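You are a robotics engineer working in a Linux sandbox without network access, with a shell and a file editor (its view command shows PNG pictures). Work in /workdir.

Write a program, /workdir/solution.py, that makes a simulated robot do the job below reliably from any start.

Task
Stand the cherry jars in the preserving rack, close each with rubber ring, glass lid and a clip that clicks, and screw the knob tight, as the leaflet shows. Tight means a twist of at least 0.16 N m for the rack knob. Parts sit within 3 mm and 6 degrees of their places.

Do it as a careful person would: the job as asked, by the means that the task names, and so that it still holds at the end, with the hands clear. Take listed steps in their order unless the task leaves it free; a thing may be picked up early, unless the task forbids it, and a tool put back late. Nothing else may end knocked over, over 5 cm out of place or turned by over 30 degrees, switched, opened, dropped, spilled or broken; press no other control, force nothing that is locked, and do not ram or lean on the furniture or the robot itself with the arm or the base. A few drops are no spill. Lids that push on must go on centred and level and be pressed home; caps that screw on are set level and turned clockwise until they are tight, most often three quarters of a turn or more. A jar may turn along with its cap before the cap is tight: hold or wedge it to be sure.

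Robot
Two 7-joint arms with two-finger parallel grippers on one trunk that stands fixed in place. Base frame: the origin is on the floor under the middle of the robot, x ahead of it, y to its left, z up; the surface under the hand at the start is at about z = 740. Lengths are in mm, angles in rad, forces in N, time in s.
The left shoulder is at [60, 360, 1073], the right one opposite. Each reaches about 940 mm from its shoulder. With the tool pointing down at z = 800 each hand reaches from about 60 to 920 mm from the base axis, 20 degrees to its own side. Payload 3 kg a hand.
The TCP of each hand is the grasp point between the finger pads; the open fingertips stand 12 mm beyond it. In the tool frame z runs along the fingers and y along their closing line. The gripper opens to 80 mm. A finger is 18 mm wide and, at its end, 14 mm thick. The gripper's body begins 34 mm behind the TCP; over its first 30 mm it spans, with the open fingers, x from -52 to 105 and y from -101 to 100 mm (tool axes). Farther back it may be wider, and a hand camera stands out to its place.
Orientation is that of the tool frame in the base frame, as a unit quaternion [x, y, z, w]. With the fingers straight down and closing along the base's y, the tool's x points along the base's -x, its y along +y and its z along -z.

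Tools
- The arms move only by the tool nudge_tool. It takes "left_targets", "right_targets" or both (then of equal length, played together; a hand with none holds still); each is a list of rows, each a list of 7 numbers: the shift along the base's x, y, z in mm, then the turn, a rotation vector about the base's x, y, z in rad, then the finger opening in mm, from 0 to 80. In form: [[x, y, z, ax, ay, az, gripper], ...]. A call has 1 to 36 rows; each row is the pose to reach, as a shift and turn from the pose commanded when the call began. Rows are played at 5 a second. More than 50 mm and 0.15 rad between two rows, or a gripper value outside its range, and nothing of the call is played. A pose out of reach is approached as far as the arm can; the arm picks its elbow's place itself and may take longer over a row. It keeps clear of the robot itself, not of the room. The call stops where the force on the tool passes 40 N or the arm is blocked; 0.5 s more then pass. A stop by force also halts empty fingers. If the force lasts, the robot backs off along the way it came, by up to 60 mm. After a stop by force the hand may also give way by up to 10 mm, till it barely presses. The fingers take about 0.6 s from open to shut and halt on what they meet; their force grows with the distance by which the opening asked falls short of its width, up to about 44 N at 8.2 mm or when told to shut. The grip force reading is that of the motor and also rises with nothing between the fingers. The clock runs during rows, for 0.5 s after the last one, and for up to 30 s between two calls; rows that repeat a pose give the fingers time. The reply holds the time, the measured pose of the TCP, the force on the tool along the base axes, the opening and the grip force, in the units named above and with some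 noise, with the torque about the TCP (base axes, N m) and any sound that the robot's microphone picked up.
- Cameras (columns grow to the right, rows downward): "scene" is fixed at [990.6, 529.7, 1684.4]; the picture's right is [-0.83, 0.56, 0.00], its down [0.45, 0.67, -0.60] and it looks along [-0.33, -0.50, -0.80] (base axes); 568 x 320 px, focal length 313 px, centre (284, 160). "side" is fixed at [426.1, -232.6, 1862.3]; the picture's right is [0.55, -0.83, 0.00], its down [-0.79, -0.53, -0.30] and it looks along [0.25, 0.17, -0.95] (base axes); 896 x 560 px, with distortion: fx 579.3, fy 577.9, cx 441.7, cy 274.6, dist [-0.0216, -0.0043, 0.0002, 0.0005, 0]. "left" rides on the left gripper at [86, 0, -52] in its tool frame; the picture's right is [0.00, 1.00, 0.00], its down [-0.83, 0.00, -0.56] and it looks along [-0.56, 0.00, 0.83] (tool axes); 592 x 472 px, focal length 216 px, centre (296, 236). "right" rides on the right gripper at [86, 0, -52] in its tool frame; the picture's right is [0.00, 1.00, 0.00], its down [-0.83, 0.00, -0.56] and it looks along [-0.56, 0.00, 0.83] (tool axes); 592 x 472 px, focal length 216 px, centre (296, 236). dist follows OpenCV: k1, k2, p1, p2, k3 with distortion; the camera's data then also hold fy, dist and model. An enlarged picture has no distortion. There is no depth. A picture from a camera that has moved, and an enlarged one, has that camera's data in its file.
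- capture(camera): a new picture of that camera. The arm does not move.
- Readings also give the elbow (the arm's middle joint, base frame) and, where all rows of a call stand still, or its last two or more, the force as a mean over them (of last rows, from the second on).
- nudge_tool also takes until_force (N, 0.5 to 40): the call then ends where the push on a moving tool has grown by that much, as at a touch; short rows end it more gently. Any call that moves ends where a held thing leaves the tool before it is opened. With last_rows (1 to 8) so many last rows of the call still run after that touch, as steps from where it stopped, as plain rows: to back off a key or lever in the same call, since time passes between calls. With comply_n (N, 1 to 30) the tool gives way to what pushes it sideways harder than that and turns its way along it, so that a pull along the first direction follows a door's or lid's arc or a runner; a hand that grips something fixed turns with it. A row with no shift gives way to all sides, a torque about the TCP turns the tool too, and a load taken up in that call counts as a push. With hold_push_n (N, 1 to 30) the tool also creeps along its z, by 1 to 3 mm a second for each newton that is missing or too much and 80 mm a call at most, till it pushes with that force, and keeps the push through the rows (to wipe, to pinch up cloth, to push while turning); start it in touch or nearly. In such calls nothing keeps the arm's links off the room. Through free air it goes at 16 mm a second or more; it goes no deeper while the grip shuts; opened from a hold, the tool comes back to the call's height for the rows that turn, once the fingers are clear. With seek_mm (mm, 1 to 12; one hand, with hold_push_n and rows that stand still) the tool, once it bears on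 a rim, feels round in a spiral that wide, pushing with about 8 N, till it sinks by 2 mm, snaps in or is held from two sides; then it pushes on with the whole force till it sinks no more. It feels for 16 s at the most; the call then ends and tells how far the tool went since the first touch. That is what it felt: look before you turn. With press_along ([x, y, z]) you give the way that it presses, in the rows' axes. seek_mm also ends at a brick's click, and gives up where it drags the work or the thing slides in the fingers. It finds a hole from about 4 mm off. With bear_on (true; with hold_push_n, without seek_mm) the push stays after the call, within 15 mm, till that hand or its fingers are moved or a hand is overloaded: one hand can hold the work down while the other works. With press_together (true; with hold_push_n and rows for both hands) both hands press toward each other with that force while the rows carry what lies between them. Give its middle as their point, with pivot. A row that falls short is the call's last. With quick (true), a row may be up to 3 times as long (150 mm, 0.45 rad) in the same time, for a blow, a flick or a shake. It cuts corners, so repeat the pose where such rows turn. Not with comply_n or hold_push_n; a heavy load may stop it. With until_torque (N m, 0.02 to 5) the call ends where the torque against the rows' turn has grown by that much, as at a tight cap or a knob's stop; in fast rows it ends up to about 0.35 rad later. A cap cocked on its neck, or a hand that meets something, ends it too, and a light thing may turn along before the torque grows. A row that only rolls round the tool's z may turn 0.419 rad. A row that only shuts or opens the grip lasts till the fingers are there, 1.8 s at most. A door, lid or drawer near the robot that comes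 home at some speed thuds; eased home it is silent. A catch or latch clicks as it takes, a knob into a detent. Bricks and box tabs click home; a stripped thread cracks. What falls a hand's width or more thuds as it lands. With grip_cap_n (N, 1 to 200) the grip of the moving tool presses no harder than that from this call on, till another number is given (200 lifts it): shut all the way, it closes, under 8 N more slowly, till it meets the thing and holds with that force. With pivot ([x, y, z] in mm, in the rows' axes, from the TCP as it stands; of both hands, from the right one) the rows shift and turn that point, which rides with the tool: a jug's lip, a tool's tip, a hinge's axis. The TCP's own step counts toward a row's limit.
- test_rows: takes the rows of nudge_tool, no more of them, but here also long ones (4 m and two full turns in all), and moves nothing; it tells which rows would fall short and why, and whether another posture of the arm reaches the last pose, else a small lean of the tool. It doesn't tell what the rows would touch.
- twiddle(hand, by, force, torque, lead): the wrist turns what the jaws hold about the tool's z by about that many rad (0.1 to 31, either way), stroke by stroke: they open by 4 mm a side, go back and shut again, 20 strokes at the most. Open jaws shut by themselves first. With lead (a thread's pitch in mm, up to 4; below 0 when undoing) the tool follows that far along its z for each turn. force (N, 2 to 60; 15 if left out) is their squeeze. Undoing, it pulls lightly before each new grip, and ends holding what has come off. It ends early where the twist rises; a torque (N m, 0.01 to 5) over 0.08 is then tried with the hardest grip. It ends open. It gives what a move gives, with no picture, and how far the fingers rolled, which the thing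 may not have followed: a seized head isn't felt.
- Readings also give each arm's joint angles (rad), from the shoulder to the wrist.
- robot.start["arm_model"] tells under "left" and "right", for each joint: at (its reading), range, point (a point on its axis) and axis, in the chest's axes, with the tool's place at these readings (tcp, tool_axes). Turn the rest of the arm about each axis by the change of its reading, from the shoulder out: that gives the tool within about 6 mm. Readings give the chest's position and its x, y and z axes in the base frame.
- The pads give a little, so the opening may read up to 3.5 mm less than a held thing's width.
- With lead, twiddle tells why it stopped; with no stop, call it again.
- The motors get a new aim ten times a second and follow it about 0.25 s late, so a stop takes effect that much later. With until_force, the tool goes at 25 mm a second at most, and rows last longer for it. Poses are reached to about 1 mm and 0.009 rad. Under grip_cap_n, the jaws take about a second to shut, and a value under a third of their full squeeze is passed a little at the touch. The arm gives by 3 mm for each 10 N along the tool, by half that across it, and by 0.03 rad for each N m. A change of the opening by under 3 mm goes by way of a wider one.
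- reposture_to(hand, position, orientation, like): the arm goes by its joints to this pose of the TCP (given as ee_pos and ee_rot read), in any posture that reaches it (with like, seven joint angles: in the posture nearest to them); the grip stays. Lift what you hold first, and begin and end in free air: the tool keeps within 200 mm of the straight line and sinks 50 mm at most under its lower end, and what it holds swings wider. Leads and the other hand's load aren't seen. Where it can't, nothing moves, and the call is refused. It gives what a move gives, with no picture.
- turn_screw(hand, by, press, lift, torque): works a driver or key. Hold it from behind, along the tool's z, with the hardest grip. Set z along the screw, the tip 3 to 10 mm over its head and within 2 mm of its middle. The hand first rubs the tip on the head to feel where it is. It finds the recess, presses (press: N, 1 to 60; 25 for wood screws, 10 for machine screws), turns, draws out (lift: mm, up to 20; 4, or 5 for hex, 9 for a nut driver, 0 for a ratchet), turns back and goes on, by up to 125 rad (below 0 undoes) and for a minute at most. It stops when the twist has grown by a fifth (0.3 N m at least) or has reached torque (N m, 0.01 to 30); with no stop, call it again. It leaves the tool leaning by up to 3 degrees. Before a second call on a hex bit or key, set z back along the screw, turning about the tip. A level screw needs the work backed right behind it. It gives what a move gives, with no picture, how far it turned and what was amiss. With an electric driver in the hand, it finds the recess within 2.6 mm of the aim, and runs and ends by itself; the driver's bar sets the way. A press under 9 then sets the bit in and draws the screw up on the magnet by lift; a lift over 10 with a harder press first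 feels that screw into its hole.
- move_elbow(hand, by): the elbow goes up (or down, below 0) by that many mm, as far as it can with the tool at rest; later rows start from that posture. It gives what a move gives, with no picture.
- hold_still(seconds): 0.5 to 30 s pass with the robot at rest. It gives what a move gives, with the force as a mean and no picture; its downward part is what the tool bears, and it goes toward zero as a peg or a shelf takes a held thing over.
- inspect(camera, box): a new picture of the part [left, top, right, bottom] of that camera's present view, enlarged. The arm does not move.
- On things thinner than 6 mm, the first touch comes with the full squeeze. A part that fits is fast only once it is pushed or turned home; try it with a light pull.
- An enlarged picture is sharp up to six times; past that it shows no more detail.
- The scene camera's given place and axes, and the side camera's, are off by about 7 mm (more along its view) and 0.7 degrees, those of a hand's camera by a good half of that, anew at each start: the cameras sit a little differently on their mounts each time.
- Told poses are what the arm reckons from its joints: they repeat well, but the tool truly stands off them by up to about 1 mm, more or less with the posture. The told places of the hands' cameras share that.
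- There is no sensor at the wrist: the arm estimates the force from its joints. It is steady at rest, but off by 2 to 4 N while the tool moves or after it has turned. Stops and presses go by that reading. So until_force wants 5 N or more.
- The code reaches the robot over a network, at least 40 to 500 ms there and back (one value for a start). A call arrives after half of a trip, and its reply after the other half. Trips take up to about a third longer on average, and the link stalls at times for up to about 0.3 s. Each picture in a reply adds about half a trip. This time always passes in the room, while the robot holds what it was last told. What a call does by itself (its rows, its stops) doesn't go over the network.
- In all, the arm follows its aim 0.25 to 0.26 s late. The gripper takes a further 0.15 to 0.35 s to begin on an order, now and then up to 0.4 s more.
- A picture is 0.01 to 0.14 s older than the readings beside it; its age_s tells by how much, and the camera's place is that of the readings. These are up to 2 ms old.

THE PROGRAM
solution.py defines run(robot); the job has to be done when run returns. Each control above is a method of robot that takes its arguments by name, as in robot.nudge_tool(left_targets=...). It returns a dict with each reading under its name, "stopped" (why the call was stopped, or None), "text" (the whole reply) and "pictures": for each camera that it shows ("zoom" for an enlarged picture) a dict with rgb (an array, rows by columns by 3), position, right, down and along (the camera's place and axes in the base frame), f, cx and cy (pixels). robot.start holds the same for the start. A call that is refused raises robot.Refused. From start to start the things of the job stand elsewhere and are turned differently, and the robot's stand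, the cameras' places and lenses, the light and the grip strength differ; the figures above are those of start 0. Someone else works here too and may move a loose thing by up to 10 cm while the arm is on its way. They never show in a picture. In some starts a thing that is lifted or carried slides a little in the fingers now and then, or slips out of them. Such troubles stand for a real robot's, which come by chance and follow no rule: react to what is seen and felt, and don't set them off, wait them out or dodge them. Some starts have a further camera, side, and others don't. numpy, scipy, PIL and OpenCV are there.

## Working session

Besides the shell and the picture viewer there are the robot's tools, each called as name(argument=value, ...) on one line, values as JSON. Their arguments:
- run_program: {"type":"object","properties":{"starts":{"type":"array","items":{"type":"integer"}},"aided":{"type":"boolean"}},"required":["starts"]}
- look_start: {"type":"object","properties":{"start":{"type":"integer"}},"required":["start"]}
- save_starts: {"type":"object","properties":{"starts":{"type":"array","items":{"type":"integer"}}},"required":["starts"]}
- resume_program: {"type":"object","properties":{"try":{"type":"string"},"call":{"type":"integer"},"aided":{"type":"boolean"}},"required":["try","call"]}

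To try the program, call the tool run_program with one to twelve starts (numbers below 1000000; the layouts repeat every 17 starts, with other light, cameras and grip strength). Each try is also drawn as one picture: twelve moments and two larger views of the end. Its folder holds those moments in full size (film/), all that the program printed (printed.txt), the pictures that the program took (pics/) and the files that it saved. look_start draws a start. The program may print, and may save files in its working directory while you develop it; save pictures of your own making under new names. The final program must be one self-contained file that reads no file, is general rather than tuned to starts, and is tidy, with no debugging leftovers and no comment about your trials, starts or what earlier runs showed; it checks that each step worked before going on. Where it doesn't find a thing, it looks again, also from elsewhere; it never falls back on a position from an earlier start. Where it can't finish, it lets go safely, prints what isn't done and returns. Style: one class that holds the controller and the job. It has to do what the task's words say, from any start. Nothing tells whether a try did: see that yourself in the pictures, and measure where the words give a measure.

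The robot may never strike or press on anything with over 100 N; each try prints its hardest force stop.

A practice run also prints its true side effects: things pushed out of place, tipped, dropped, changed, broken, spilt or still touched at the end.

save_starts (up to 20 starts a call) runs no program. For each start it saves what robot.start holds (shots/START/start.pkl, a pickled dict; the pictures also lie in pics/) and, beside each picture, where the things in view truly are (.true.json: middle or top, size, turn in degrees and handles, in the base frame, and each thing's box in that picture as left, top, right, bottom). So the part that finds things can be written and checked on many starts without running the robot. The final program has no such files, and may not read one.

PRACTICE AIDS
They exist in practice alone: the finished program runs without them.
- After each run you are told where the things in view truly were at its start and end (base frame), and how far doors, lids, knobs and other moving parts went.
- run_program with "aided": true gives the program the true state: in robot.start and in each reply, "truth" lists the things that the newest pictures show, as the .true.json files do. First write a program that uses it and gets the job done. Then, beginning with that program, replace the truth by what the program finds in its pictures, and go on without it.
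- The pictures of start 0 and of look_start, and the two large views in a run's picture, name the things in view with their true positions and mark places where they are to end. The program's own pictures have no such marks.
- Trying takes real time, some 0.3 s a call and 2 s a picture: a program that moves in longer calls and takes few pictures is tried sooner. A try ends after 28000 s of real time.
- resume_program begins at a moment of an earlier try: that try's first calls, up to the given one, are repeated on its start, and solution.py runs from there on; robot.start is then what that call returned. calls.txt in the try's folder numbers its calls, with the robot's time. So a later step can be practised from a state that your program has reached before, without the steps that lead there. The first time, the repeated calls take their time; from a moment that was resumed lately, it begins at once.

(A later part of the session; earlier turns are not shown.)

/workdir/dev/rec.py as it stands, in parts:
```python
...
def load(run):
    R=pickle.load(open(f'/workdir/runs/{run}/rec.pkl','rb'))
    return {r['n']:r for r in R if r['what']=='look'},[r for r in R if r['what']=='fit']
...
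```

View /workdir/dev/m.png

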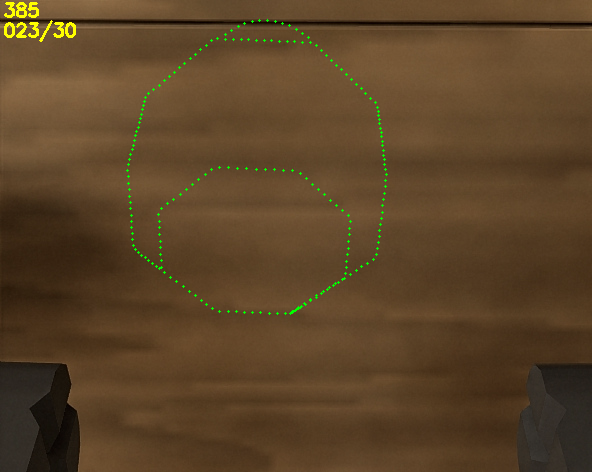

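```bash
cd /workdir/dev; cat head.py job.py > core.py; cp core.py core_v7.py; cp core.py ../solution.py; python3 - <<'E'
import ast,re,collections
src=open('/workdir/solution.py').read(); t=ast.parse(src)
names=collections.Counter(re.findall(r'[A-Za-z_]\w*',src))
defs=[n.name for n in ast.walk(t) if isinstance(n,(ast.FunctionDef,ast.ClassDef))]+[a.asname or a.name for n in ast.walk(t) if isinstance(n,(ast.Import,ast.ImportFrom)) for a in n.names]+[x.id for n in t.body if isinstance(n,ast.Assign) for x in n.targets if isinstance(x,ast.Name)]
print('unused',[d for d in defs if names[d]<2])
for f in ast.walk(t):
    if isinstance(f,ast.FunctionDef):
        st={n.id for n in ast.walk(f) if isinstance(n,ast.Name) and isinstance(n.ctx,ast.Store)}; ld={n.id for n in ast.walk(f) if isinstance(n,ast.Name) and isinstance(n.ctx,ast.Load)}
        if st-ld-{'_'}: print(f.name,st-ld)
print('lines',src.count('\n'),'longest',max(map(len,src.split('\n'))), 'io',re.findall(r'open\(|pickle|print\(|truth|sleep',src))
E
diff core_v5.py core.py | grep '^>' | cut -c1-160
```

```text
unused ['__init__']
lines 1260 longest 148 io ['print(']
> ON_TABLE = ('jar', 'lid', 'clip', 'knob')
> LONG = ('clip', *LYING)
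>                     match, place = fit(near, OUTLINES[form], place, (10, 12, 0, 0, 0, 0.2 * (form in LONG)), tries=2)
>         # Where there is no room to grip a long part squarely, the fingers come down askew and turn it as they shut.
>         for skew in (0, 0.2, 0.4) if any_way and kind in LONG else (0,):
>             tools = [self.hold_pose(kind, place, yaw + turn, pitch) for yaw in yaws for turn in {skew, -skew} for pitch in pitches]
>             if ways := self.ranked(hand, tools, PARTS[kind].opening, pillars, slack=8 * any_way):
>                 return ways
>         return []
>     def suits(self, rack, spare):
>         """Whether a rack there, give or take spare mm, leaves room to take the rings and has all its open seats in reach."""
>         return (all(apart(rack, place) > 188 + spare for place in filter(on_rails, self.loose['ring']))
>                 and all(any(self.fittings(hand, kind, seat, pose((shift, 0, 0)) @ rack) for hand in SIDES)
>                         for kind in STEPS for seat in self.open_seats(kind) for shift in {spare, -spare}))
>         radius, pillars, spots = PARTS[kind].radius, self.pillars(origin), patch(*zip(-TABLE_HALF, TABLE_HALF), 0, 20)
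>         to_edge, spots = (TABLE_HALF - np.abs(spots[:, :2])).min(1) - radius, moved(self.table, spots)
>         to_things = (norm(spots[:, None, :2] - pillars[:, :2], axis=2) - pillars[:, 2]).min(1) - radius
>         room, ample = np.minimum(to_edge / 2, to_things), 15 if kind == 'rack' else 35
>         costs = 0.25 * norm(spots[:, :2] - origin[:2, 3], axis=1) + 5 * (ample - room).clip(0)
>         for cost, spot in sorted(zip(costs[room > 15], spots[room > 15]), key=lambda item: item[0]):
>             if cost + 100 * tilt_of(held) < least and self.leaflet_gap([spot]) > radius + ample:
>                     if cost + effort < least and (total := cost + effort + drawback(tool @ held)) < least:
>                         least, best = total, tool
>     def way_to_fetch(self, kind, places, drawback):
>         """The best (hand, part, grasp) by which one of some parts can be brought to a spot of little drawback, or None."""
>         ways = [(*way, hand, place) for hand in SIDES for place in places for way in self.grasps(hand, kind, place, any_way=True)[:2]]
>         for _, grasp, hand, place in sorted(ways, key=lambda way: way[0]):
>             if self.find_spot(hand, kind, inv(grasp) @ place, place, drawback) is not None:
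>                 return hand, place, grasp
>         return None
> 
>         skew = wrapped(yaw_of(place) - yaw_of(self.tool()), np.pi / 2) * (kind in LONG)
>         way = self.way_to_fetch(kind, places, drawback)
>         if way is None:
>         hand, place, grasp = way
>         if kind == 'jar' and not self.find_seat(kind, seat):      # the jar is about to pass the post's top
>             raise RuntimeError('the rack is not where it was seen')
>     def bring_rack(self):
>         """Moves the rack, low over the table, to a spot that suits, or else clears away the part that stands most in its way."""
>         def unfit(rack):
>             way = np.linspace(self.rack[:3, 3], rack[:3, 3], 12)[1:]
>             return 0 if self.gap(way, pillars) > PARTS['rack'].radius + 4 and self.suits(rack, 12) else math.inf
> 
>         pillars, ahead = self.pillars(self.rack), pose((-100, 0, 0)) @ self.rack
>         near = [(kind, place) for kind in ON_TABLE for place in self.loose[kind] if apart(place, ahead) < 220]
>         if not near or self.way_to_fetch('rack', [self.rack], unfit):
>             return self.fetch('rack', [self.rack], unfit)
>         kind, place = min(near, key=lambda item: apart(item[1], ahead))
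>         self.fetch(kind, [place], lambda spot: 0 if apart(spot, ahead) > 230 else math.inf)
> 
>         if not self.suits(self.rack, 0 if any(self.layers) else 6):
>             return self.bring_rack()
>         for later in () if any(self.layers) else ON_TABLE:
```

run_program(starts=[24,25,27,29,31,32,84,94,96,98,119,137])

```text
start 24: the program ran to its end; ended at 975 s after 372 calls; force stops 0; side effects: none; picture: runs/025_start24/film.png
truly, at the start (base frame, mm): preserving rack middle [607.0, -101.0, 813.0], turned -91.0 degrees; small cherry jar middle [721.0, 235.0, 780.0], turned -119.0 degrees; rubber jar ring middle [517.0, -284.0, 757.0], turned -6.0 degrees; glass jar lid middle [627.0, -381.0, 746.0], turned -176.0 degrees; small cherry jar middle [741.0, 70.0, 780.0], turned 85.0 degrees; rubber jar ring middle [521.0, -357.0, 757.0], turned 14.0 degrees; glass jar lid middle [767.0, -423.0, 746.0], turned -97.0 degrees; small cherry jar middle [450.0, -63.0, 780.0], turned -171.0 degrees; rubber jar ring middle [526.0, -432.0, 757.0], turned 9.0 degrees; glass jar lid middle [662.0, -525.0, 746.0], turned -102.0 degrees; small cherry jar middle [595.0, 345.0, 780.0], turned 178.0 degrees; rubber jar ring middle [531.0, -508.0, 757.0], turned -11.0 degrees; glass jar lid middle [695.0, -279.0, 746.0], turned 117.0 degrees; spring clip middle [612.0, 211.0, 761.0], turned -60.0 degrees; spring clip middle [521.0, 86.0, 761.0], turned 21.0 degrees; spring clip middle [436.0, 294.0, 761.0], turned 41.0 degrees
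truly, at the end (base frame, mm): preserving rack middle [607.0, -101.0, 813.0], turned -91.0 degrees; small cherry jar middle [654.0, -56.0, 784.0], turned 160.0 degrees; rubber jar ring middle [559.0, -51.0, 817.0], turned 145.0 degrees; glass jar lid middle [654.0, -55.0, 825.0], turned -177.0 degrees; small cherry jar middle [562.0, -54.0, 784.0], turned 104.0 degrees; rubber jar ring middle [659.0, -53.0, 817.0], turned 32.0 degrees; glass jar lid middle [653.0, -147.0, 825.0], turned -98.0 degrees; small cherry jar middle [561.0, -146.0, 784.0], turned -132.0 degrees; rubber jar ring middle [565.0, -144.0, 817.0], turned 31.0 degrees; glass jar lid middle [563.0, -53.0, 825.0], turned -93.0 degrees; small cherry jar middle [652.0, -148.0, 784.0], turned 86.0 degrees; rubber jar ring middle [649.0, -145.0, 817.0], turned 143.0 degrees; glass jar lid middle [561.0, -145.0, 825.0], turned 136.0 degrees; spring clip middle [654.0, -56.0, 826.0], turned -91.0 degrees; spring clip middle [562.0, -54.0, 826.0], turned 89.0 degrees; spring clip middle [561.0, -146.0, 826.0], turned 89.0 degrees

start 25: the program ran to its end; ended at 965 s after 357 calls; force stops 0; side effects: none; picture: runs/025_start25/film.png
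truly, at the start (base frame, mm): preserving rack middle [554.0, -172.0, 813.0], turned -88.0 degrees; small cherry jar middle [735.0, 75.0, 780.0], turned -122.0 degrees; rubber jar ring middle [458.0, -351.0, 757.0], turned -15.0 degrees; glass jar lid middle [685.0, -444.0, 746.0], turned -54.0 degrees; small cherry jar middle [747.0, -24.0, 780.0], turned 65.0 degrees; rubber jar ring middle [453.0, -424.0, 757.0], turned 5.0 degrees; glass jar lid middle [767.0, -564.0, 746.0], turned 23.0 degrees; small cherry jar middle [717.0, -122.0, 780.0], turned 88.0 degrees; rubber jar ring middle [447.0, -499.0, 757.0], turned 0.0 degrees; glass jar lid middle [423.0, 8.0, 746.0], turned -45.0 degrees; small cherry jar middle [627.0, 12.0, 780.0], turned 7.0 degrees; rubber jar ring middle [441.0, -576.0, 757.0], turned -20.0 degrees; glass jar lid middle [555.0, -416.0, 746.0], turned 77.0 degrees; spring clip middle [388.0, 227.0, 761.0], turned 65.0 degrees; spring clip middle [541.0, 36.0, 761.0], turned 52.0 degrees; spring clip middle [454.0, 124.0, 761.0], turned 107.0 degrees
truly, at the end (base frame, mm): preserving rack middle [554.0, -172.0, 813.0], turned -88.0 degrees; small cherry jar middle [599.0, -125.0, 784.0], turned -91.0 degrees; rubber jar ring middle [506.0, -216.0, 817.0], turned 149.0 degrees; glass jar lid middle [601.0, -215.0, 825.0], turned -42.0 degrees; small cherry jar middle [508.0, -127.0, 784.0], turned 36.0 degrees; rubber jar ring middle [603.0, -123.0, 817.0], turned 36.0 degrees; glass jar lid middle [510.0, -217.0, 825.0], turned 45.0 degrees; small cherry jar middle [601.0, -216.0, 784.0], turned 140.0 degrees; rubber jar ring middle [512.0, -125.0, 817.0], turned 33.0 degrees; glass jar lid middle [508.0, -127.0, 825.0], turned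 -94.0 degrees; small cherry jar middle [510.0, -218.0, 784.0], turned -22.0 degrees; rubber jar ring middle [598.0, -213.0, 817.0], turned 145.0 degrees; glass jar lid middle [599.0, -126.0, 825.0], turned 88.0 degrees; spring clip middle [510.0, -218.0, 826.0], turned 92.0 degrees; spring clip middle [508.0, -127.0, 826.0], turned 91.0 degrees; spring clip middle [601.0, -216.0, 826.0], turned 92.0 degrees

start 27: the program ran to its end; ended at 1154 s after 373 calls; force stops 0; side effects: none; picture: runs/025_start27/film.png
truly, at the start (base frame, mm): preserving rack middle [618.0, -150.0, 813.0], turned -90.0 degrees; small cherry jar middle [527.0, 232.0, 780.0], turned -180.0 degrees; rubber jar ring middle [474.0, -334.0, 757.0], turned 1.0 degrees; glass jar lid middle [640.0, -603.0, 746.0], turned -113.0 degrees; small cherry jar middle [650.0, 89.0, 780.0], turned 177.0 degrees; rubber jar ring middle [488.0, -406.0, 757.0], turned 21.0 degrees; glass jar lid middle [777.0, -223.0, 746.0], turned -4.0 degrees; small cherry jar middle [781.0, -108.0, 780.0], turned -75.0 degrees; rubber jar ring middle [502.0, -480.0, 757.0], turned 16.0 degrees; glass jar lid middle [442.0, -177.0, 746.0], turned -41.0 degrees; small cherry jar middle [736.0, 18.0, 780.0], turned 176.0 degrees; rubber jar ring middle [516.0, -556.0, 757.0], turned -4.0 degrees; glass jar lid middle [808.0, -517.0, 746.0], turned 97.0 degrees; spring clip middle [453.0, 7.0, 761.0], turned 94.0 degrees; spring clip middle [522.0, -18.0, 761.0], turned -166.0 degrees; spring clip middle [473.0, 354.0, 761.0], turned -115.0 degrees
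truly, at the end (base frame, mm): preserving rack middle [618.0, -150.0, 813.0], turned -90.0 degrees; small cherry jar middle [665.0, -104.0, 784.0], turned -139.0 degrees; rubber jar ring middle [661.0, -102.0, 817.0], turned 146.0 degrees; glass jar lid middle [665.0, -196.0, 825.0], turned -94.0 degrees; small cherry jar middle [572.0, -195.0, 784.0], turned 167.0 degrees; rubber jar ring middle [576.0, -193.0, 817.0], turned 33.0 degrees; glass jar lid middle [665.0, -104.0, 825.0], turned -34.0 degrees; small cherry jar middle [665.0, -196.0, 784.0], turned -65.0 degrees; rubber jar ring middle [568.0, -107.0, 817.0], turned -153.0 degrees; glass jar lid middle [572.0, -105.0, 825.0], turned -74.0 degrees; small cherry jar middle [572.0, -105.0, 784.0], turned 146.0 degrees; rubber jar ring middle [662.0, -193.0, 817.0], turned 143.0 degrees; glass jar lid middle [572.0, -195.0, 825.0], turned 106.0 degrees; spring clip middle [665.0, -196.0, 826.0], turned 90.0 degrees; spring clip middle [572.0, -105.0, 826.0], turned -90.0 degrees; spring clip middle [665.0, -104.0, 826.0], turned -91.0 degrees

start 29: the program ran to its end; ended at 1063 s after 372 calls; force stops 0; side effects: none; picture: runs/025_start29/film.png
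truly, at the start (base frame, mm): preserving rack middle [621.0, 39.0, 813.0], turned -89.0 degrees; small cherry jar middle [779.0, 153.0, 780.0], turned -7.0 degrees; rubber jar ring middle [472.0, -173.0, 757.0], turned -7.0 degrees; glass jar lid middle [709.0, -128.0, 746.0], turned 9.0 degrees; small cherry jar middle [680.0, 343.0, 780.0], turned 110.0 degrees; rubber jar ring middle [476.0, -246.0, 757.0], turned 13.0 degrees; glass jar lid middle [733.0, -238.0, 746.0], turned 4.0 degrees; small cherry jar middle [456.0, 132.0, 780.0], turned 165.0 degrees; rubber jar ring middle [480.0, -322.0, 757.0], turned 8.0 degrees; glass jar lid middle [581.0, -128.0, 746.0], turned -110.0 degrees; small cherry jar middle [661.0, 217.0, 780.0], turned -88.0 degrees; rubber jar ring middle [484.0, -398.0, 757.0], turned -12.0 degrees; glass jar lid middle [675.0, -314.0, 746.0], turned 90.0 degrees; spring clip middle [526.0, 530.0, 761.0], turned 134.0 degrees; spring clip middle [594.0, 205.0, 761.0], turned -58.0 degrees; spring clip middle [474.0, 291.0, 761.0], turned 126.0 degrees
truly, at the end (base frame, mm): preserving rack middle [621.0, 38.0, 813.0], turned -90.0 degrees; small cherry jar middle [667.0, -9.0, 784.0], turned -8.0 degrees; rubber jar ring middle [580.0, 80.0, 817.0], turned -33.0 degrees; glass jar lid middle [576.0, -8.0, 825.0], turned 29.0 degrees; small cherry jar middle [667.0, 84.0, 784.0], turned -11.0 degrees; rubber jar ring middle [580.0, -6.0, 817.0], turned 35.0 degrees; glass jar lid middle [667.0, -8.0, 825.0], turned -8.0 degrees; small cherry jar middle [576.0, -9.0, 784.0], turned 117.0 degrees; rubber jar ring middle [671.0, -6.0, 817.0], turned 30.0 degrees; glass jar lid middle [576.0, 82.0, 825.0], turned -149.0 degrees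; small cherry jar middle [575.0, 83.0, 784.0], turned -58.0 degrees; rubber jar ring middle [663.0, 87.0, 817.0], turned 145.0 degrees; glass jar lid middle [667.0, 84.0, 825.0], turned 90.0 degrees; spring clip middle [667.0, 84.0, 826.0], turned 91.0 degrees; spring clip middle [575.0, 83.0, 826.0], turned -90.0 degrees; spring clip middle [576.0, -9.0, 826.0], turned 91.0 degrees

start 31: the program ran to its end; ended at 1096 s after 425 calls; force stops 0; side effects: none; picture: runs/025_start31/film.png
truly, at the start (base frame, mm): preserving rack middle [534.0, 23.0, 813.0], turned 15.0 degrees; small cherry jar middle [349.0, 170.0, 780.0], turned -74.0 degrees; rubber jar ring middle [371.0, -232.0, 757.0], turned -9.0 degrees; glass jar lid middle [650.0, -162.0, 746.0], turned -55.0 degrees; small cherry jar middle [650.0, 208.0, 780.0], turned -101.0 degrees; rubber jar ring middle [372.0, -305.0, 757.0], turned 11.0 degrees; glass jar lid middle [495.0, -194.0, 746.0], turned 87.0 degrees; small cherry jar middle [340.0, 75.0, 780.0], turned 68.0 degrees; rubber jar ring middle [374.0, -380.0, 757.0], turned 6.0 degrees; glass jar lid middle [607.0, -282.0, 746.0], turned 180.0 degrees; small cherry jar middle [471.0, 340.0, 780.0], turned -164.0 degrees; rubber jar ring middle [375.0, -457.0, 757.0], turned -14.0 degrees; glass jar lid middle [473.0, -388.0, 746.0], turned -113.0 degrees; spring clip middle [446.0, 181.0, 761.0], turned -159.0 degrees; spring clip middle [472.0, 252.0, 761.0], turned -54.0 degrees; spring clip middle [339.0, 474.0, 761.0], turned 120.0 degrees
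truly, at the end (base frame, mm): preserving rack middle [533.0, 23.0, 813.0], turned 15.0 degrees; small cherry jar middle [477.0, 55.0, 784.0], turned -120.0 degrees; rubber jar ring middle [482.0, 54.0, 817.0], turned -18.0 degrees; glass jar lid middle [591.0, -10.0, 825.0], turned -59.0 degrees; small cherry jar middle [590.0, -10.0, 784.0], turned -165.0 degrees; rubber jar ring middle [506.0, -30.0, 817.0], turned 44.0 degrees; glass jar lid middle [477.0, 55.0, 825.0], turned 52.0 degrees; small cherry jar middle [501.0, -33.0, 784.0], turned 134.0 degrees; rubber jar ring middle [570.0, 83.0, 817.0], turned 45.0 degrees; glass jar lid middle [566.0, 80.0, 825.0], turned 175.0 degrees; small cherry jar middle [566.0, 80.0, 784.0], turned 91.0 degrees; rubber jar ring middle [587.0, -8.0, 817.0], turned 159.0 degrees; glass jar lid middle [502.0, -33.0, 825.0], turned -120.0 degrees; spring clip middle [501.0, -33.0, 826.0], turned -75.0 degrees; spring clip middle [477.0, 55.0, 826.0], turned -75.0 degrees; spring clip middle [590.0, -10.0, 826.0], turned 105.0 degrees

start 32: the program ran to its end; ended at 1263 s after 497 calls; force stops 0; side effects: none; picture: runs/025_start32/film.png
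truly, at the start (base frame, mm): preserving rack middle [495.0, 69.0, 813.0], turned -82.0 degrees; small cherry jar middle [614.0, 337.0, 780.0], turned 97.0 degrees; rubber jar ring middle [377.0, -125.0, 757.0], turned -9.0 degrees; glass jar lid middle [632.0, -153.0, 746.0], turned 15.0 degrees; small cherry jar middle [715.0, 289.0, 780.0], turned 98.0 degrees; rubber jar ring middle [379.0, -198.0, 757.0], turned 11.0 degrees; glass jar lid middle [523.0, -361.0, 746.0], turned 30.0 degrees; small cherry jar middle [445.0, 257.0, 780.0], turned -120.0 degrees; rubber jar ring middle [380.0, -274.0, 757.0], turned 6.0 degrees; glass jar lid middle [684.0, 21.0, 746.0], turned -110.0 degrees; small cherry jar middle [668.0, 179.0, 780.0], turned -159.0 degrees; rubber jar ring middle [382.0, -350.0, 757.0], turned -14.0 degrees; glass jar lid middle [513.0, -135.0, 746.0], turned -136.0 degrees; spring clip middle [381.0, 451.0, 761.0], turned 97.0 degrees; spring clip middle [424.0, 349.0, 761.0], turned 91.0 degrees; spring clip middle [341.0, 252.0, 761.0], turned 128.0 degrees
truly, at the end (base frame, mm): preserving rack middle [496.0, 68.0, 813.0], turned -82.0 degrees; small cherry jar middle [549.0, 29.0, 784.0], turned 104.0 degrees; rubber jar ring middle [553.0, 27.0, 817.0], turned -25.0 degrees; glass jar lid middle [535.0, 119.0, 825.0], turned 4.0 degrees; small cherry jar middle [535.0, 120.0, 784.0], turned 6.0 degrees; rubber jar ring middle [441.0, 109.0, 817.0], turned 153.0 degrees; glass jar lid middle [549.0, 29.0, 825.0], turned 38.0 degrees; small cherry jar middle [444.0, 107.0, 784.0], turned -93.0 degrees; rubber jar ring middle [539.0, 122.0, 817.0], turned 41.0 degrees; glass jar lid middle [444.0, 107.0, 825.0], turned -132.0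 degrees; small cherry jar middle [457.0, 17.0, 784.0], turned -139.0 degrees; rubber jar ring middle [453.0, 19.0, 817.0], turned 151.0 degrees; glass jar lid middle [457.0, 17.0, 825.0], turned -158.0 degrees; spring clip middle [535.0, 120.0, 826.0], turned 98.0 degrees; spring clip middle [549.0, 29.0, 826.0], turned 99.0 degrees; spring clip middle [444.0, 107.0, 826.0], turned 98.0 degrees

start 84: the program ran to its end; ended at 1149 s after 430 calls; force stops 0; side effects: none; picture: runs/025_start84/film.png
truly, at the start (base frame, mm): preserving rack middle [668.0, -50.0, 813.0], turned -90.0 degrees; small cherry jar middle [699.0, 162.0, 780.0], turned -128.0 degrees; rubber jar ring middle [557.0, -283.0, 757.0], turned -15.0 degrees; glass jar lid middle [697.0, -232.0, 746.0], turned -50.0 degrees; small cherry jar middle [830.0, 38.0, 780.0], turned -64.0 degrees; rubber jar ring middle [551.0, -356.0, 757.0], turned 5.0 degrees; glass jar lid middle [823.0, -153.0, 746.0], turned -146.0 degrees; small cherry jar middle [658.0, 352.0, 780.0], turned -155.0 degrees; rubber jar ring middle [545.0, -431.0, 757.0], turned 0.0 degrees; glass jar lid middle [722.0, -333.0, 746.0], turned -177.0 degrees; small cherry jar middle [516.0, 53.0, 780.0], turned -21.0 degrees; rubber jar ring middle [538.0, -507.0, 757.0], turned -20.0 degrees; glass jar lid middle [665.0, -523.0, 746.0], turned 2.0 degrees; spring clip middle [569.0, 208.0, 761.0], turned 61.0 degrees; spring clip middle [792.0, 154.0, 761.0], turned 162.0 degrees; spring clip middle [880.0, 177.0, 761.0], turned 58.0 degrees
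truly, at the end (base frame, mm): preserving rack middle [668.0, -50.0, 813.0], turned -90.0 degrees; small cherry jar middle [623.0, -3.0, 784.0], turned -108.0 degrees; rubber jar ring middle [619.0, 0.0, 817.0], turned 148.0 degrees; glass jar lid middle [624.0, -98.0, 825.0], turned -80.0 degrees; small cherry jar middle [623.0, -97.0, 784.0], turned -135.0 degrees; rubber jar ring middle [718.0, -2.0, 817.0], turned 33.0 degrees; glass jar lid middle [623.0, -2.0, 825.0], turned 163.0 degrees; small cherry jar middle [715.0, -5.0, 784.0], turned 115.0 degrees; rubber jar ring middle [627.0, -95.0, 817.0], turned 32.0 degrees; glass jar lid middle [714.0, -4.0, 825.0], turned -166.0 degrees; small cherry jar middle [714.0, -97.0, 784.0], turned -61.0 degrees; rubber jar ring middle [711.0, -93.0, 817.0], turned 145.0 degrees; glass jar lid middle [715.0, -96.0, 825.0], turned 23.0 degrees; spring clip middle [714.0, -97.0, 826.0], turned 90.0 degrees; spring clip middle [623.0, -3.0, 826.0], turned 90.0 degrees; spring clip middle [623.0, -97.0, 826.0], turned 90.0 degrees

start 94: the program ran to its end; ended at 1195 s after 417 calls; force stops 0; side effects: none; picture: runs/025_start94/film.png
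truly, at the start (base frame, mm): preserving rack middle [681.0, -92.0, 813.0], turned -91.0 degrees; small cherry jar middle [617.0, 272.0, 780.0], turned 27.0 degrees; rubber jar ring middle [568.0, -278.0, 757.0], turned -6.0 degrees; glass jar lid middle [832.0, -407.0, 746.0], turned 95.0 degrees; small cherry jar middle [700.0, 145.0, 780.0], turned -169.0 degrees; rubber jar ring middle [572.0, -351.0, 757.0], turned 14.0 degrees; glass jar lid middle [834.0, -180.0, 746.0], turned 90.0 degrees; small cherry jar middle [872.0, 133.0, 780.0], turned -56.0 degrees; rubber jar ring middle [577.0, -426.0, 757.0], turned 9.0 degrees; glass jar lid middle [729.0, -296.0, 746.0], turned -80.0 degrees; small cherry jar middle [518.0, -151.0, 780.0], turned 132.0 degrees; rubber jar ring middle [582.0, -503.0, 757.0], turned -11.0 degrees; glass jar lid middle [816.0, -571.0, 746.0], turned -160.0 degrees; spring clip middle [683.0, 64.0, 761.0], turned 17.0 degrees; spring clip middle [517.0, 135.0, 761.0], turned -114.0 degrees; spring clip middle [522.0, 301.0, 761.0], turned -178.0 degrees
truly, at the end (base frame, mm): preserving rack middle [682.0, -92.0, 813.0], turned -91.0 degrees; small cherry jar middle [729.0, -47.0, 784.0], turned -55.0 degrees; rubber jar ring middle [631.0, -133.0, 817.0], turned 146.0 degrees; glass jar lid middle [638.0, -45.0, 825.0], turned 95.0 degrees; small cherry jar middle [637.0, -45.0, 784.0], turned -140.0 degrees; rubber jar ring middle [734.0, -43.0, 817.0], turned 33.0 degrees; glass jar lid middle [728.0, -137.0, 825.0], turned 110.0 degrees; small cherry jar middle [635.0, -137.0, 784.0], turned -37.0 degrees; rubber jar ring middle [642.0, -43.0, 817.0], turned 30.0 degrees; glass jar lid middle [730.0, -46.0, 825.0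], turned -91.0 degrees; small cherry jar middle [727.0, -138.0, 784.0], turned 111.0 degrees; rubber jar ring middle [724.0, -134.0, 817.0], turned 143.0 degrees; glass jar lid middle [635.0, -136.0, 825.0], turned -141.0 degrees; spring clip middle [637.0, -45.0, 826.0], turned 89.0 degrees; spring clip middle [727.0, -138.0, 826.0], turned -91.0 degrees; spring clip middle [635.0, -137.0, 826.0], turned -91.0 degrees

start 96: the program ran to its end; ended at 1168 s after 393 calls; force stops 0; side effects: none; picture: runs/025_start96/film.png
truly, at the start (base frame, mm): preserving rack middle [658.0, -8.0, 813.0], turned 12.0 degrees; small cherry jar middle [718.0, 360.0, 780.0], turned 38.0 degrees; rubber jar ring middle [453.0, -228.0, 757.0], turned -5.0 degrees; glass jar lid middle [579.0, -508.0, 746.0], turned -76.0 degrees; small cherry jar middle [685.0, 257.0, 780.0], turned 103.0 degrees; rubber jar ring middle [459.0, -302.0, 757.0], turned 15.0 degrees; glass jar lid middle [715.0, -457.0, 746.0], turned 127.0 degrees; small cherry jar middle [547.0, 215.0, 780.0], turned 22.0 degrees; rubber jar ring middle [465.0, -377.0, 757.0], turned 10.0 degrees; glass jar lid middle [637.0, -190.0, 746.0], turned -6.0 degrees; small cherry jar middle [893.0, 121.0, 780.0], turned -13.0 degrees; rubber jar ring middle [471.0, -453.0, 757.0], turned -10.0 degrees; glass jar lid middle [572.0, -281.0, 746.0], turned 143.0 degrees; spring clip middle [500.0, 284.0, 761.0], turned 4.0 degrees; spring clip middle [456.0, 146.0, 761.0], turned 64.0 degrees; spring clip middle [439.0, -68.0, 761.0], turned -25.0 degrees
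truly, at the end (base frame, mm): preserving rack middle [658.0, -8.0, 813.0], turned 12.0 degrees; small cherry jar middle [712.0, -44.0, 784.0], turned 28.0 degrees; rubber jar ring middle [609.0, 26.0, 817.0], turned -22.0 degrees; glass jar lid middle [624.0, -63.0, 825.0], turned -44.0 degrees; small cherry jar middle [694.0, 47.0, 784.0], turned 35.0 degrees; rubber jar ring middle [627.0, -60.0, 817.0], turned 45.0 degrees; glass jar lid middle [694.0, 47.0, 825.0], turned 148.0 degrees; small cherry jar middle [623.0, -63.0, 784.0], turned 55.0 degrees; rubber jar ring middle [697.0, 50.0, 817.0], turned 44.0 degrees; glass jar lid middle [605.0, 27.0, 825.0], turned -44.0 degrees; small cherry jar middle [604.0, 27.0, 784.0], turned 39.0 degrees; rubber jar ring middle [708.0, -41.0, 817.0], turned 156.0 degrees; glass jar lid middle [712.0, -44.0, 825.0], turned 145.0 degrees; spring clip middle [604.0, 27.0, 826.0], turned 103.0 degrees; spring clip middle [694.0, 47.0, 826.0], turned 103.0 degrees; spring clip middle [623.0, -63.0, 826.0], turned 103.0 degrees

start 98: the program ran to its end; ended at 1506 s after 543 calls; force stops 0; side effects: none; picture: runs/025_start98/film.png
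truly, at the start (base frame, mm): preserving rack middle [673.0, -14.0, 813.0], turned -92.0 degrees; small cherry jar middle [749.0, 201.0, 780.0], turned -64.0 degrees; rubber jar ring middle [547.0, -203.0, 757.0], turned -16.0 degrees; glass jar lid middle [660.0, -275.0, 746.0], turned 63.0 degrees; small cherry jar middle [701.0, 321.0, 780.0], turned 150.0 degrees; rubber jar ring middle [539.0, -276.0, 757.0], turned 4.0 degrees; glass jar lid middle [751.0, -218.0, 746.0], turned -66.0 degrees; small cherry jar middle [653.0, 151.0, 780.0], turned -53.0 degrees; rubber jar ring middle [532.0, -351.0, 757.0], turned -1.0 degrees; glass jar lid middle [649.0, -166.0, 746.0], turned -91.0 degrees; small cherry jar middle [543.0, 189.0, 780.0], turned 91.0 degrees; rubber jar ring middle [524.0, -427.0, 757.0], turned -21.0 degrees; glass jar lid middle [787.0, -399.0, 746.0], turned 14.0 degrees; spring clip middle [584.0, 318.0, 761.0], turned 14.0 degrees; spring clip middle [500.0, 114.0, 761.0], turned 46.0 degrees; spring clip middle [501.0, 39.0, 761.0], turned 170.0 degrees
truly, at the end (base frame, mm): preserving rack middle [751.0, 271.0, 813.0], turned -92.0 degrees; small cherry jar middle [795.0, 224.0, 784.0], turned -136.0 degrees; rubber jar ring middle [802.0, 314.0, 817.0], turned -35.0 degrees; glass jar lid middle [794.0, 225.0, 825.0], turned 120.0 degrees; small cherry jar middle [799.0, 316.0, 784.0], turned 159.0 degrees; rubber jar ring middle [799.0, 227.0, 817.0], turned 25.0 degrees; glass jar lid middle [703.0, 227.0, 825.0], turned -26.0 degrees; small cherry jar middle [707.0, 319.0, 784.0], turned -35.0 degrees; rubber jar ring middle [704.0, 316.0, 817.0], turned -144.0 degrees; glass jar lid middle [799.0, 315.0, 825.0], turned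 -52.0 degrees; small cherry jar middle [703.0, 227.0, 784.0], turned 71.0 degrees; rubber jar ring middle [707.0, 229.0, 817.0], turned 33.0 degrees; glass jar lid middle [707.0, 318.0, 825.0], turned 69.0 degrees; spring clip middle [703.0, 227.0, 826.0], turned -92.0 degrees; spring clip middle [795.0, 224.0, 826.0], turned 88.0 degrees; spring clip middle [707.0, 319.0, 826.0], turned -93.0 degrees

start 119: the program ran to its end; ended at 1211 s after 444 calls; force stops 0; side effects: none; picture: runs/025_start119/film.png
truly, at the start (base frame, mm): preserving rack middle [697.0, 10.0, 813.0], turned -91.0 degrees; small cherry jar middle [534.0, 75.0, 780.0], turned -2.0 degrees; rubber jar ring middle [554.0, -222.0, 757.0], turned -13.0 degrees; glass jar lid middle [883.0, -150.0, 746.0], turned -10.0 degrees; small cherry jar middle [774.0, 397.0, 780.0], turned 148.0 degrees; rubber jar ring middle [550.0, -296.0, 757.0], turned 7.0 degrees; glass jar lid middle [666.0, -482.0, 746.0], turned -80.0 degrees; small cherry jar middle [627.0, 491.0, 780.0], turned 169.0 degrees; rubber jar ring middle [545.0, -371.0, 757.0], turned 2.0 degrees; glass jar lid middle [846.0, -319.0, 746.0], turned 149.0 degrees; small cherry jar middle [817.0, 266.0, 780.0], turned 169.0 degrees; rubber jar ring middle [541.0, -447.0, 757.0], turned -18.0 degrees; glass jar lid middle [688.0, -305.0, 746.0], turned -59.0 degrees; spring clip middle [529.0, -57.0, 761.0], turned 132.0 degrees; spring clip middle [713.0, 189.0, 761.0], turned -170.0 degrees; spring clip middle [841.0, 158.0, 761.0], turned -120.0 degrees
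truly, at the end (base frame, mm): preserving rack middle [698.0, 10.0, 813.0], turned -92.0 degrees; small cherry jar middle [651.0, -34.0, 784.0], turned 26.0 degrees; rubber jar ring middle [749.0, 53.0, 817.0], turned -36.0 degrees; glass jar lid middle [746.0, 56.0, 825.0], turned 8.0 degrees; small cherry jar middle [743.0, -36.0, 784.0], turned 67.0 degrees; rubber jar ring middle [747.0, -33.0, 817.0], turned 32.0 degrees; glass jar lid middle [742.0, -36.0, 825.0], turned -72.0 degrees; small cherry jar middle [746.0, 55.0, 784.0], turned 156.0 degrees; rubber jar ring middle [655.0, -31.0, 817.0], turned 29.0 degrees; glass jar lid middle [651.0, -33.0, 825.0], turned 138.0 degrees; small cherry jar middle [654.0, 58.0, 784.0], turned 177.0 degrees; rubber jar ring middle [651.0, 62.0, 817.0], turned 143.0 degrees; glass jar lid middle [654.0, 59.0, 825.0], turned -70.0 degrees; spring clip middle [651.0, -34.0, 826.0], turned 89.0 degrees; spring clip middle [654.0, 58.0, 826.0], turned -91.0 degrees; spring clip middle [746.0, 55.0, 826.0], turned -91.0 degrees

start 137: the program ran to its end; ended at 1253 s after 449 calls; force stops 0; side effects: none; picture: runs/025_start137/film.png
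truly, at the start (base frame, mm): preserving rack middle [804.0, -71.0, 813.0], turned -67.0 degrees; small cherry jar middle [908.0, 297.0, 780.0], turned 97.0 degrees; rubber jar ring middle [565.0, -188.0, 757.0], turned -11.0 degrees; glass jar lid middle [897.0, -365.0, 746.0], turned 165.0 degrees; small cherry jar middle [644.0, 128.0, 780.0], turned -180.0 degrees; rubber jar ring middle [563.0, -261.0, 757.0], turned 9.0 degrees; glass jar lid middle [873.0, -271.0, 746.0], turned 49.0 degrees; small cherry jar middle [695.0, 306.0, 780.0], turned 77.0 degrees; rubber jar ring middle [562.0, -337.0, 757.0], turned 4.0 degrees; glass jar lid middle [622.0, 9.0, 746.0], turned -13.0 degrees; small cherry jar middle [592.0, 226.0, 780.0], turned -130.0 degrees; rubber jar ring middle [560.0, -413.0, 757.0], turned -16.0 degrees; glass jar lid middle [727.0, -301.0, 746.0], turned -67.0 degrees; spring clip middle [512.0, 287.0, 761.0], turned 127.0 degrees; spring clip middle [853.0, 201.0, 761.0], turned -74.0 degrees; spring clip middle [612.0, 395.0, 761.0], turned 83.0 degrees
truly, at the end (base frame, mm): preserving rack middle [718.0, -54.0, 813.0], turned -67.0 degrees; small cherry jar middle [694.0, -114.0, 784.0], turned 31.0 degrees; rubber jar ring middle [663.0, -31.0, 817.0], turned -10.0 degrees; glass jar lid middle [658.0, -30.0, 825.0], turned -152.0 degrees; small cherry jar middle [778.0, -77.0, 784.0], turned 134.0 degrees; rubber jar ring middle [780.0, -73.0, 817.0], turned 56.0 degrees; glass jar lid middle [695.0, -115.0, 825.0], turned 62.0 degrees; small cherry jar middle [658.0, -30.0, 784.0], turned 100.0 degrees; rubber jar ring middle [745.0, 12.0, 817.0], turned 54.0 degrees; glass jar lid middle [742.0, 8.0, 825.0], turned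 -40.0 degrees; small cherry jar middle [742.0, 7.0, 784.0], turned 172.0 degrees; rubber jar ring middle [689.0, -113.0, 817.0], turned 167.0 degrees; glass jar lid middle [778.0, -77.0, 825.0], turned -54.0 degrees; spring clip middle [778.0, -77.0, 826.0], turned 113.0 degrees; spring clip middle [658.0, -30.0, 826.0], turned -67.0 degrees; spring clip middle [742.0, 7.0, 826.0], turned 113.0 degrees
```

View /workdir/runs/025_start98/film.png

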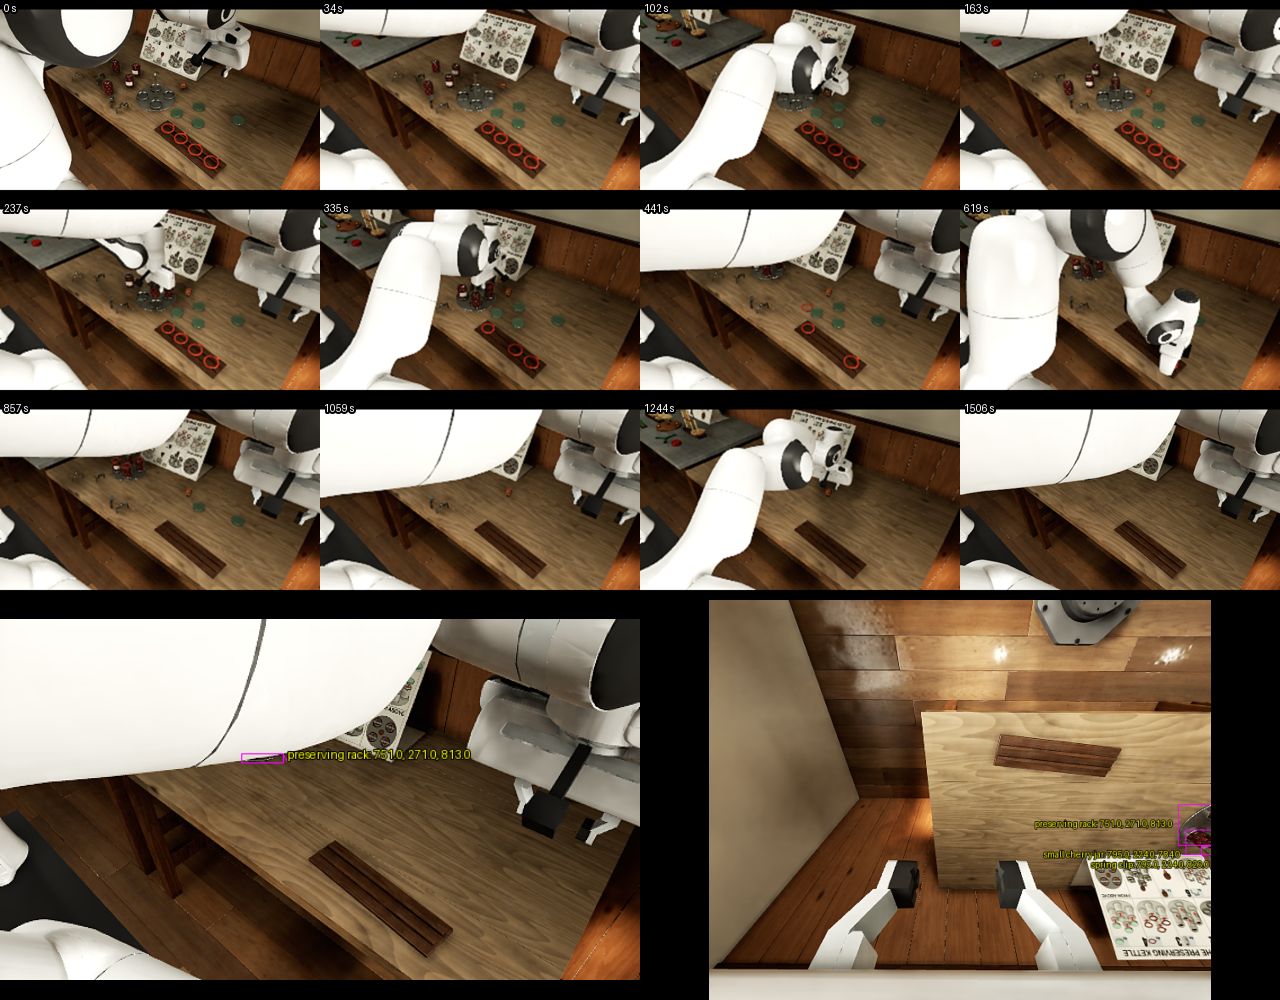

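```bash
cd /workdir/runs; ls 025_start98 025_start98/film; ls 025_start98/pics | wc -l; ls 025_start98/pics | tail -4; for d in 025_start*; do echo $d captures $(grep -c capture $d/calls.txt) twiddles $(grep -c twiddle $d/calls.txt) printed $(wc -c < $d/printed.txt) at $(grep capture $d/calls.txt | awk 'NR%6==1{print $1":"$2}'); done
```

```text
025_start98:
calls.txt
film
film.png
pics
printed.txt
solution.py

025_start98/film:
00_0s.png
01_34s.png
02_102s.png
03_163s.png
04_237s.png
05_335s.png
06_441s.png
07_619s.png
08_857s.png
09_1059s.png
10_1244s.png
11_1506s.png
226
584_zoom.json
584_zoom.png
594_zoom.json
594_zoom.png
025_start119 captures 12 twiddles 3 printed 0 at 10:15.2 265:621.5
025_start137 captures 6 twiddles 3 printed 0 at 10:15.2
025_start24 captures 6 twiddles 3 printed 0 at 10:14.6
025_start25 captures 6 twiddles 3 printed 0 at 10:14.6
025_start27 captures 6 twiddles 3 printed 0 at 10:19.1
025_start29 captures 12 twiddles 3 printed 0 at 10:15.4 91:221.0
025_start31 captures 6 twiddles 3 printed 0 at 10:14.4
025_start32 captures 18 twiddles 3 printed 0 at 10:14.5 251:514.2 289:627.2
025_start84 captures 12 twiddles 3 printed 0 at 10:14.3 285:648.1
025_start94 captures 12 twiddles 3 printed 0 at 10:16.2 347:843.3
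025_start96 captures 12 twiddles 3 printed 0 at 10:17.4 230:597.9
025_start98 captures 18 twiddles 3 printed 0 at 10:15.7 155:369.2 205:507.2
```

```bash
cd /workdir/runs/025_start98; sed -n '143,207p' calls.txt | awk '{printf "%s:%s:%s ", $1,$2,substr($4,1,3)}'; echo; ls pics | grep png | tr '\n' ' ' | cut -c1-1100; cat pics/$(ls pics | grep json | sed -n 50p)
```

```text
143:344.8:nud 144:351.2:nud 145:351.3:ins 146:353.0:nud 147:354.0:nud 148:356.7:nud 149:359.1:nud 150:361.1:nud 151:363.6:nud 152:364.6:nud 153:365.9:nud 154:369.1:nud 155:369.2:cap 156:371.2:nud 157:371.3:cap 158:373.3:nud 159:373.4:cap 160:377.0:nud 161:378.4:nud 162:378.5:cap 163:380.5:nud 164:380.6:cap 165:382.7:nud 166:382.7:cap 167:414.9:nud 168:416.2:nud 169:416.3:ins 170:419.6:nud 171:420.6:nud 172:423.4:nud 173:424.9:nud 174:426.4:nud 175:433.9:nud 176:440.6:nud 177:443.2:nud 178:446.6:nud 179:447.9:nud 180:448.9:nud 181:452.1:nud 182:458.5:nud 183:458.6:ins 184:460.4:nud 185:461.3:nud 186:464.1:nud 187:466.2:nud 188:468.2:nud 189:472.4:nud 190:474.8:nud 191:474.8:ins 192:477.3:ins 193:481.0:nud 194:482.1:nud 195:484.3:nud 196:486.1:nud 197:487.8:nud 198:487.8:ins 199:491.4:nud 200:494.5:nud 201:501.0:nud 202:501.0:ins 203:503.6:nud 204:507.1:nud 205:507.2:cap 206:510.0:nud 207:510.1:cap 
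000_left.png 000_right.png 000_scene.png 000_side.png 009_zoom.png 011_zoom.png 012_right.png 015_right.png 017_right.png 022_zoom.png 024_zoom.png 026_left.png 028_left.png 031_left.png 037_zoom.png 048_zoom.png 059_zoom.png 067_zoom.png 070_zoom.png 071_zoom.png 078_zoom.png 083_zoom.png 091_zoom.png 094_zoom.png 095_zoom.png 102_zoom.png 107_zoom.png 115_zoom.png 118_zoom.png 119_zoom.png 126_zoom.png 130_zoom.png 138_zoom.png 140_zoom.png 141_zoom.png 148_zoom.png 154_zoom.png 163_zoom.png 164_zoom.png 171_zoom.png 175_zoom.png 186_right.png 188_right.png 191_right.png 194_left.png 196_left.png 198_left.png 202_zoom.png 217_zoom.png 226_zoom.png 227_zoom.png 233_zoom.png 238_zoom.png 241_left.png 243_left.png 245_left.png 249_right.png 251_right.png 253_right.png 258_zoom.png 268_zoom.png 269_zoom.png 275_zoom.png 280_zoom.png 289_zoom.png 298_zoom.png 307_zoom.png 308_zoom.png 315_zoom.png 321_zoom.png 330_zoom.png 338_zoom.png 347_zoom.png 348_zoom.png 354_zoom.png 359_zoom.png 368_zoom.png 376_zoom.png 385_zoom.png 386_zoom.png 392_zoom.png 397_zoom.png 406_zoom.png 414_zoom.p
{"position": [799.8, 401.9, 937.9], "right": [0.9996, -0.0296, -0.0061], "down": [-0.0211, -0.8268, 0.562], "along": [-0.0217, -0.5617, -0.8271], "f": 745.5, "cx": 308.1, "cy": -34.5, "age_s": 0.031}
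```

```bash
cd /workdir/runs/025_start98/pics; python3 - <<'E'
import cv2,numpy as np,json
names=['175_zoom','186_right','188_right','191_right','194_left','198_left','202_zoom','217_zoom','226_zoom','233_zoom','238_zoom','258_zoom']
ims=[]
for n in names:
    im=cv2.resize(cv2.imread(n+'.png'),(444,354),interpolation=cv2.INTER_AREA); cv2.putText(im,n+str([round(v) for v in json.load(open(n+'.json'))['position']]),(4,18),0,0.55,(0,255,255),2); ims.append(im)
cv2.imwrite('/workdir/dev/m.png',np.vstack([np.hstack(ims[i:i+4]) for i in range(0,12,4)]))
E
```

```text
(no output)
```

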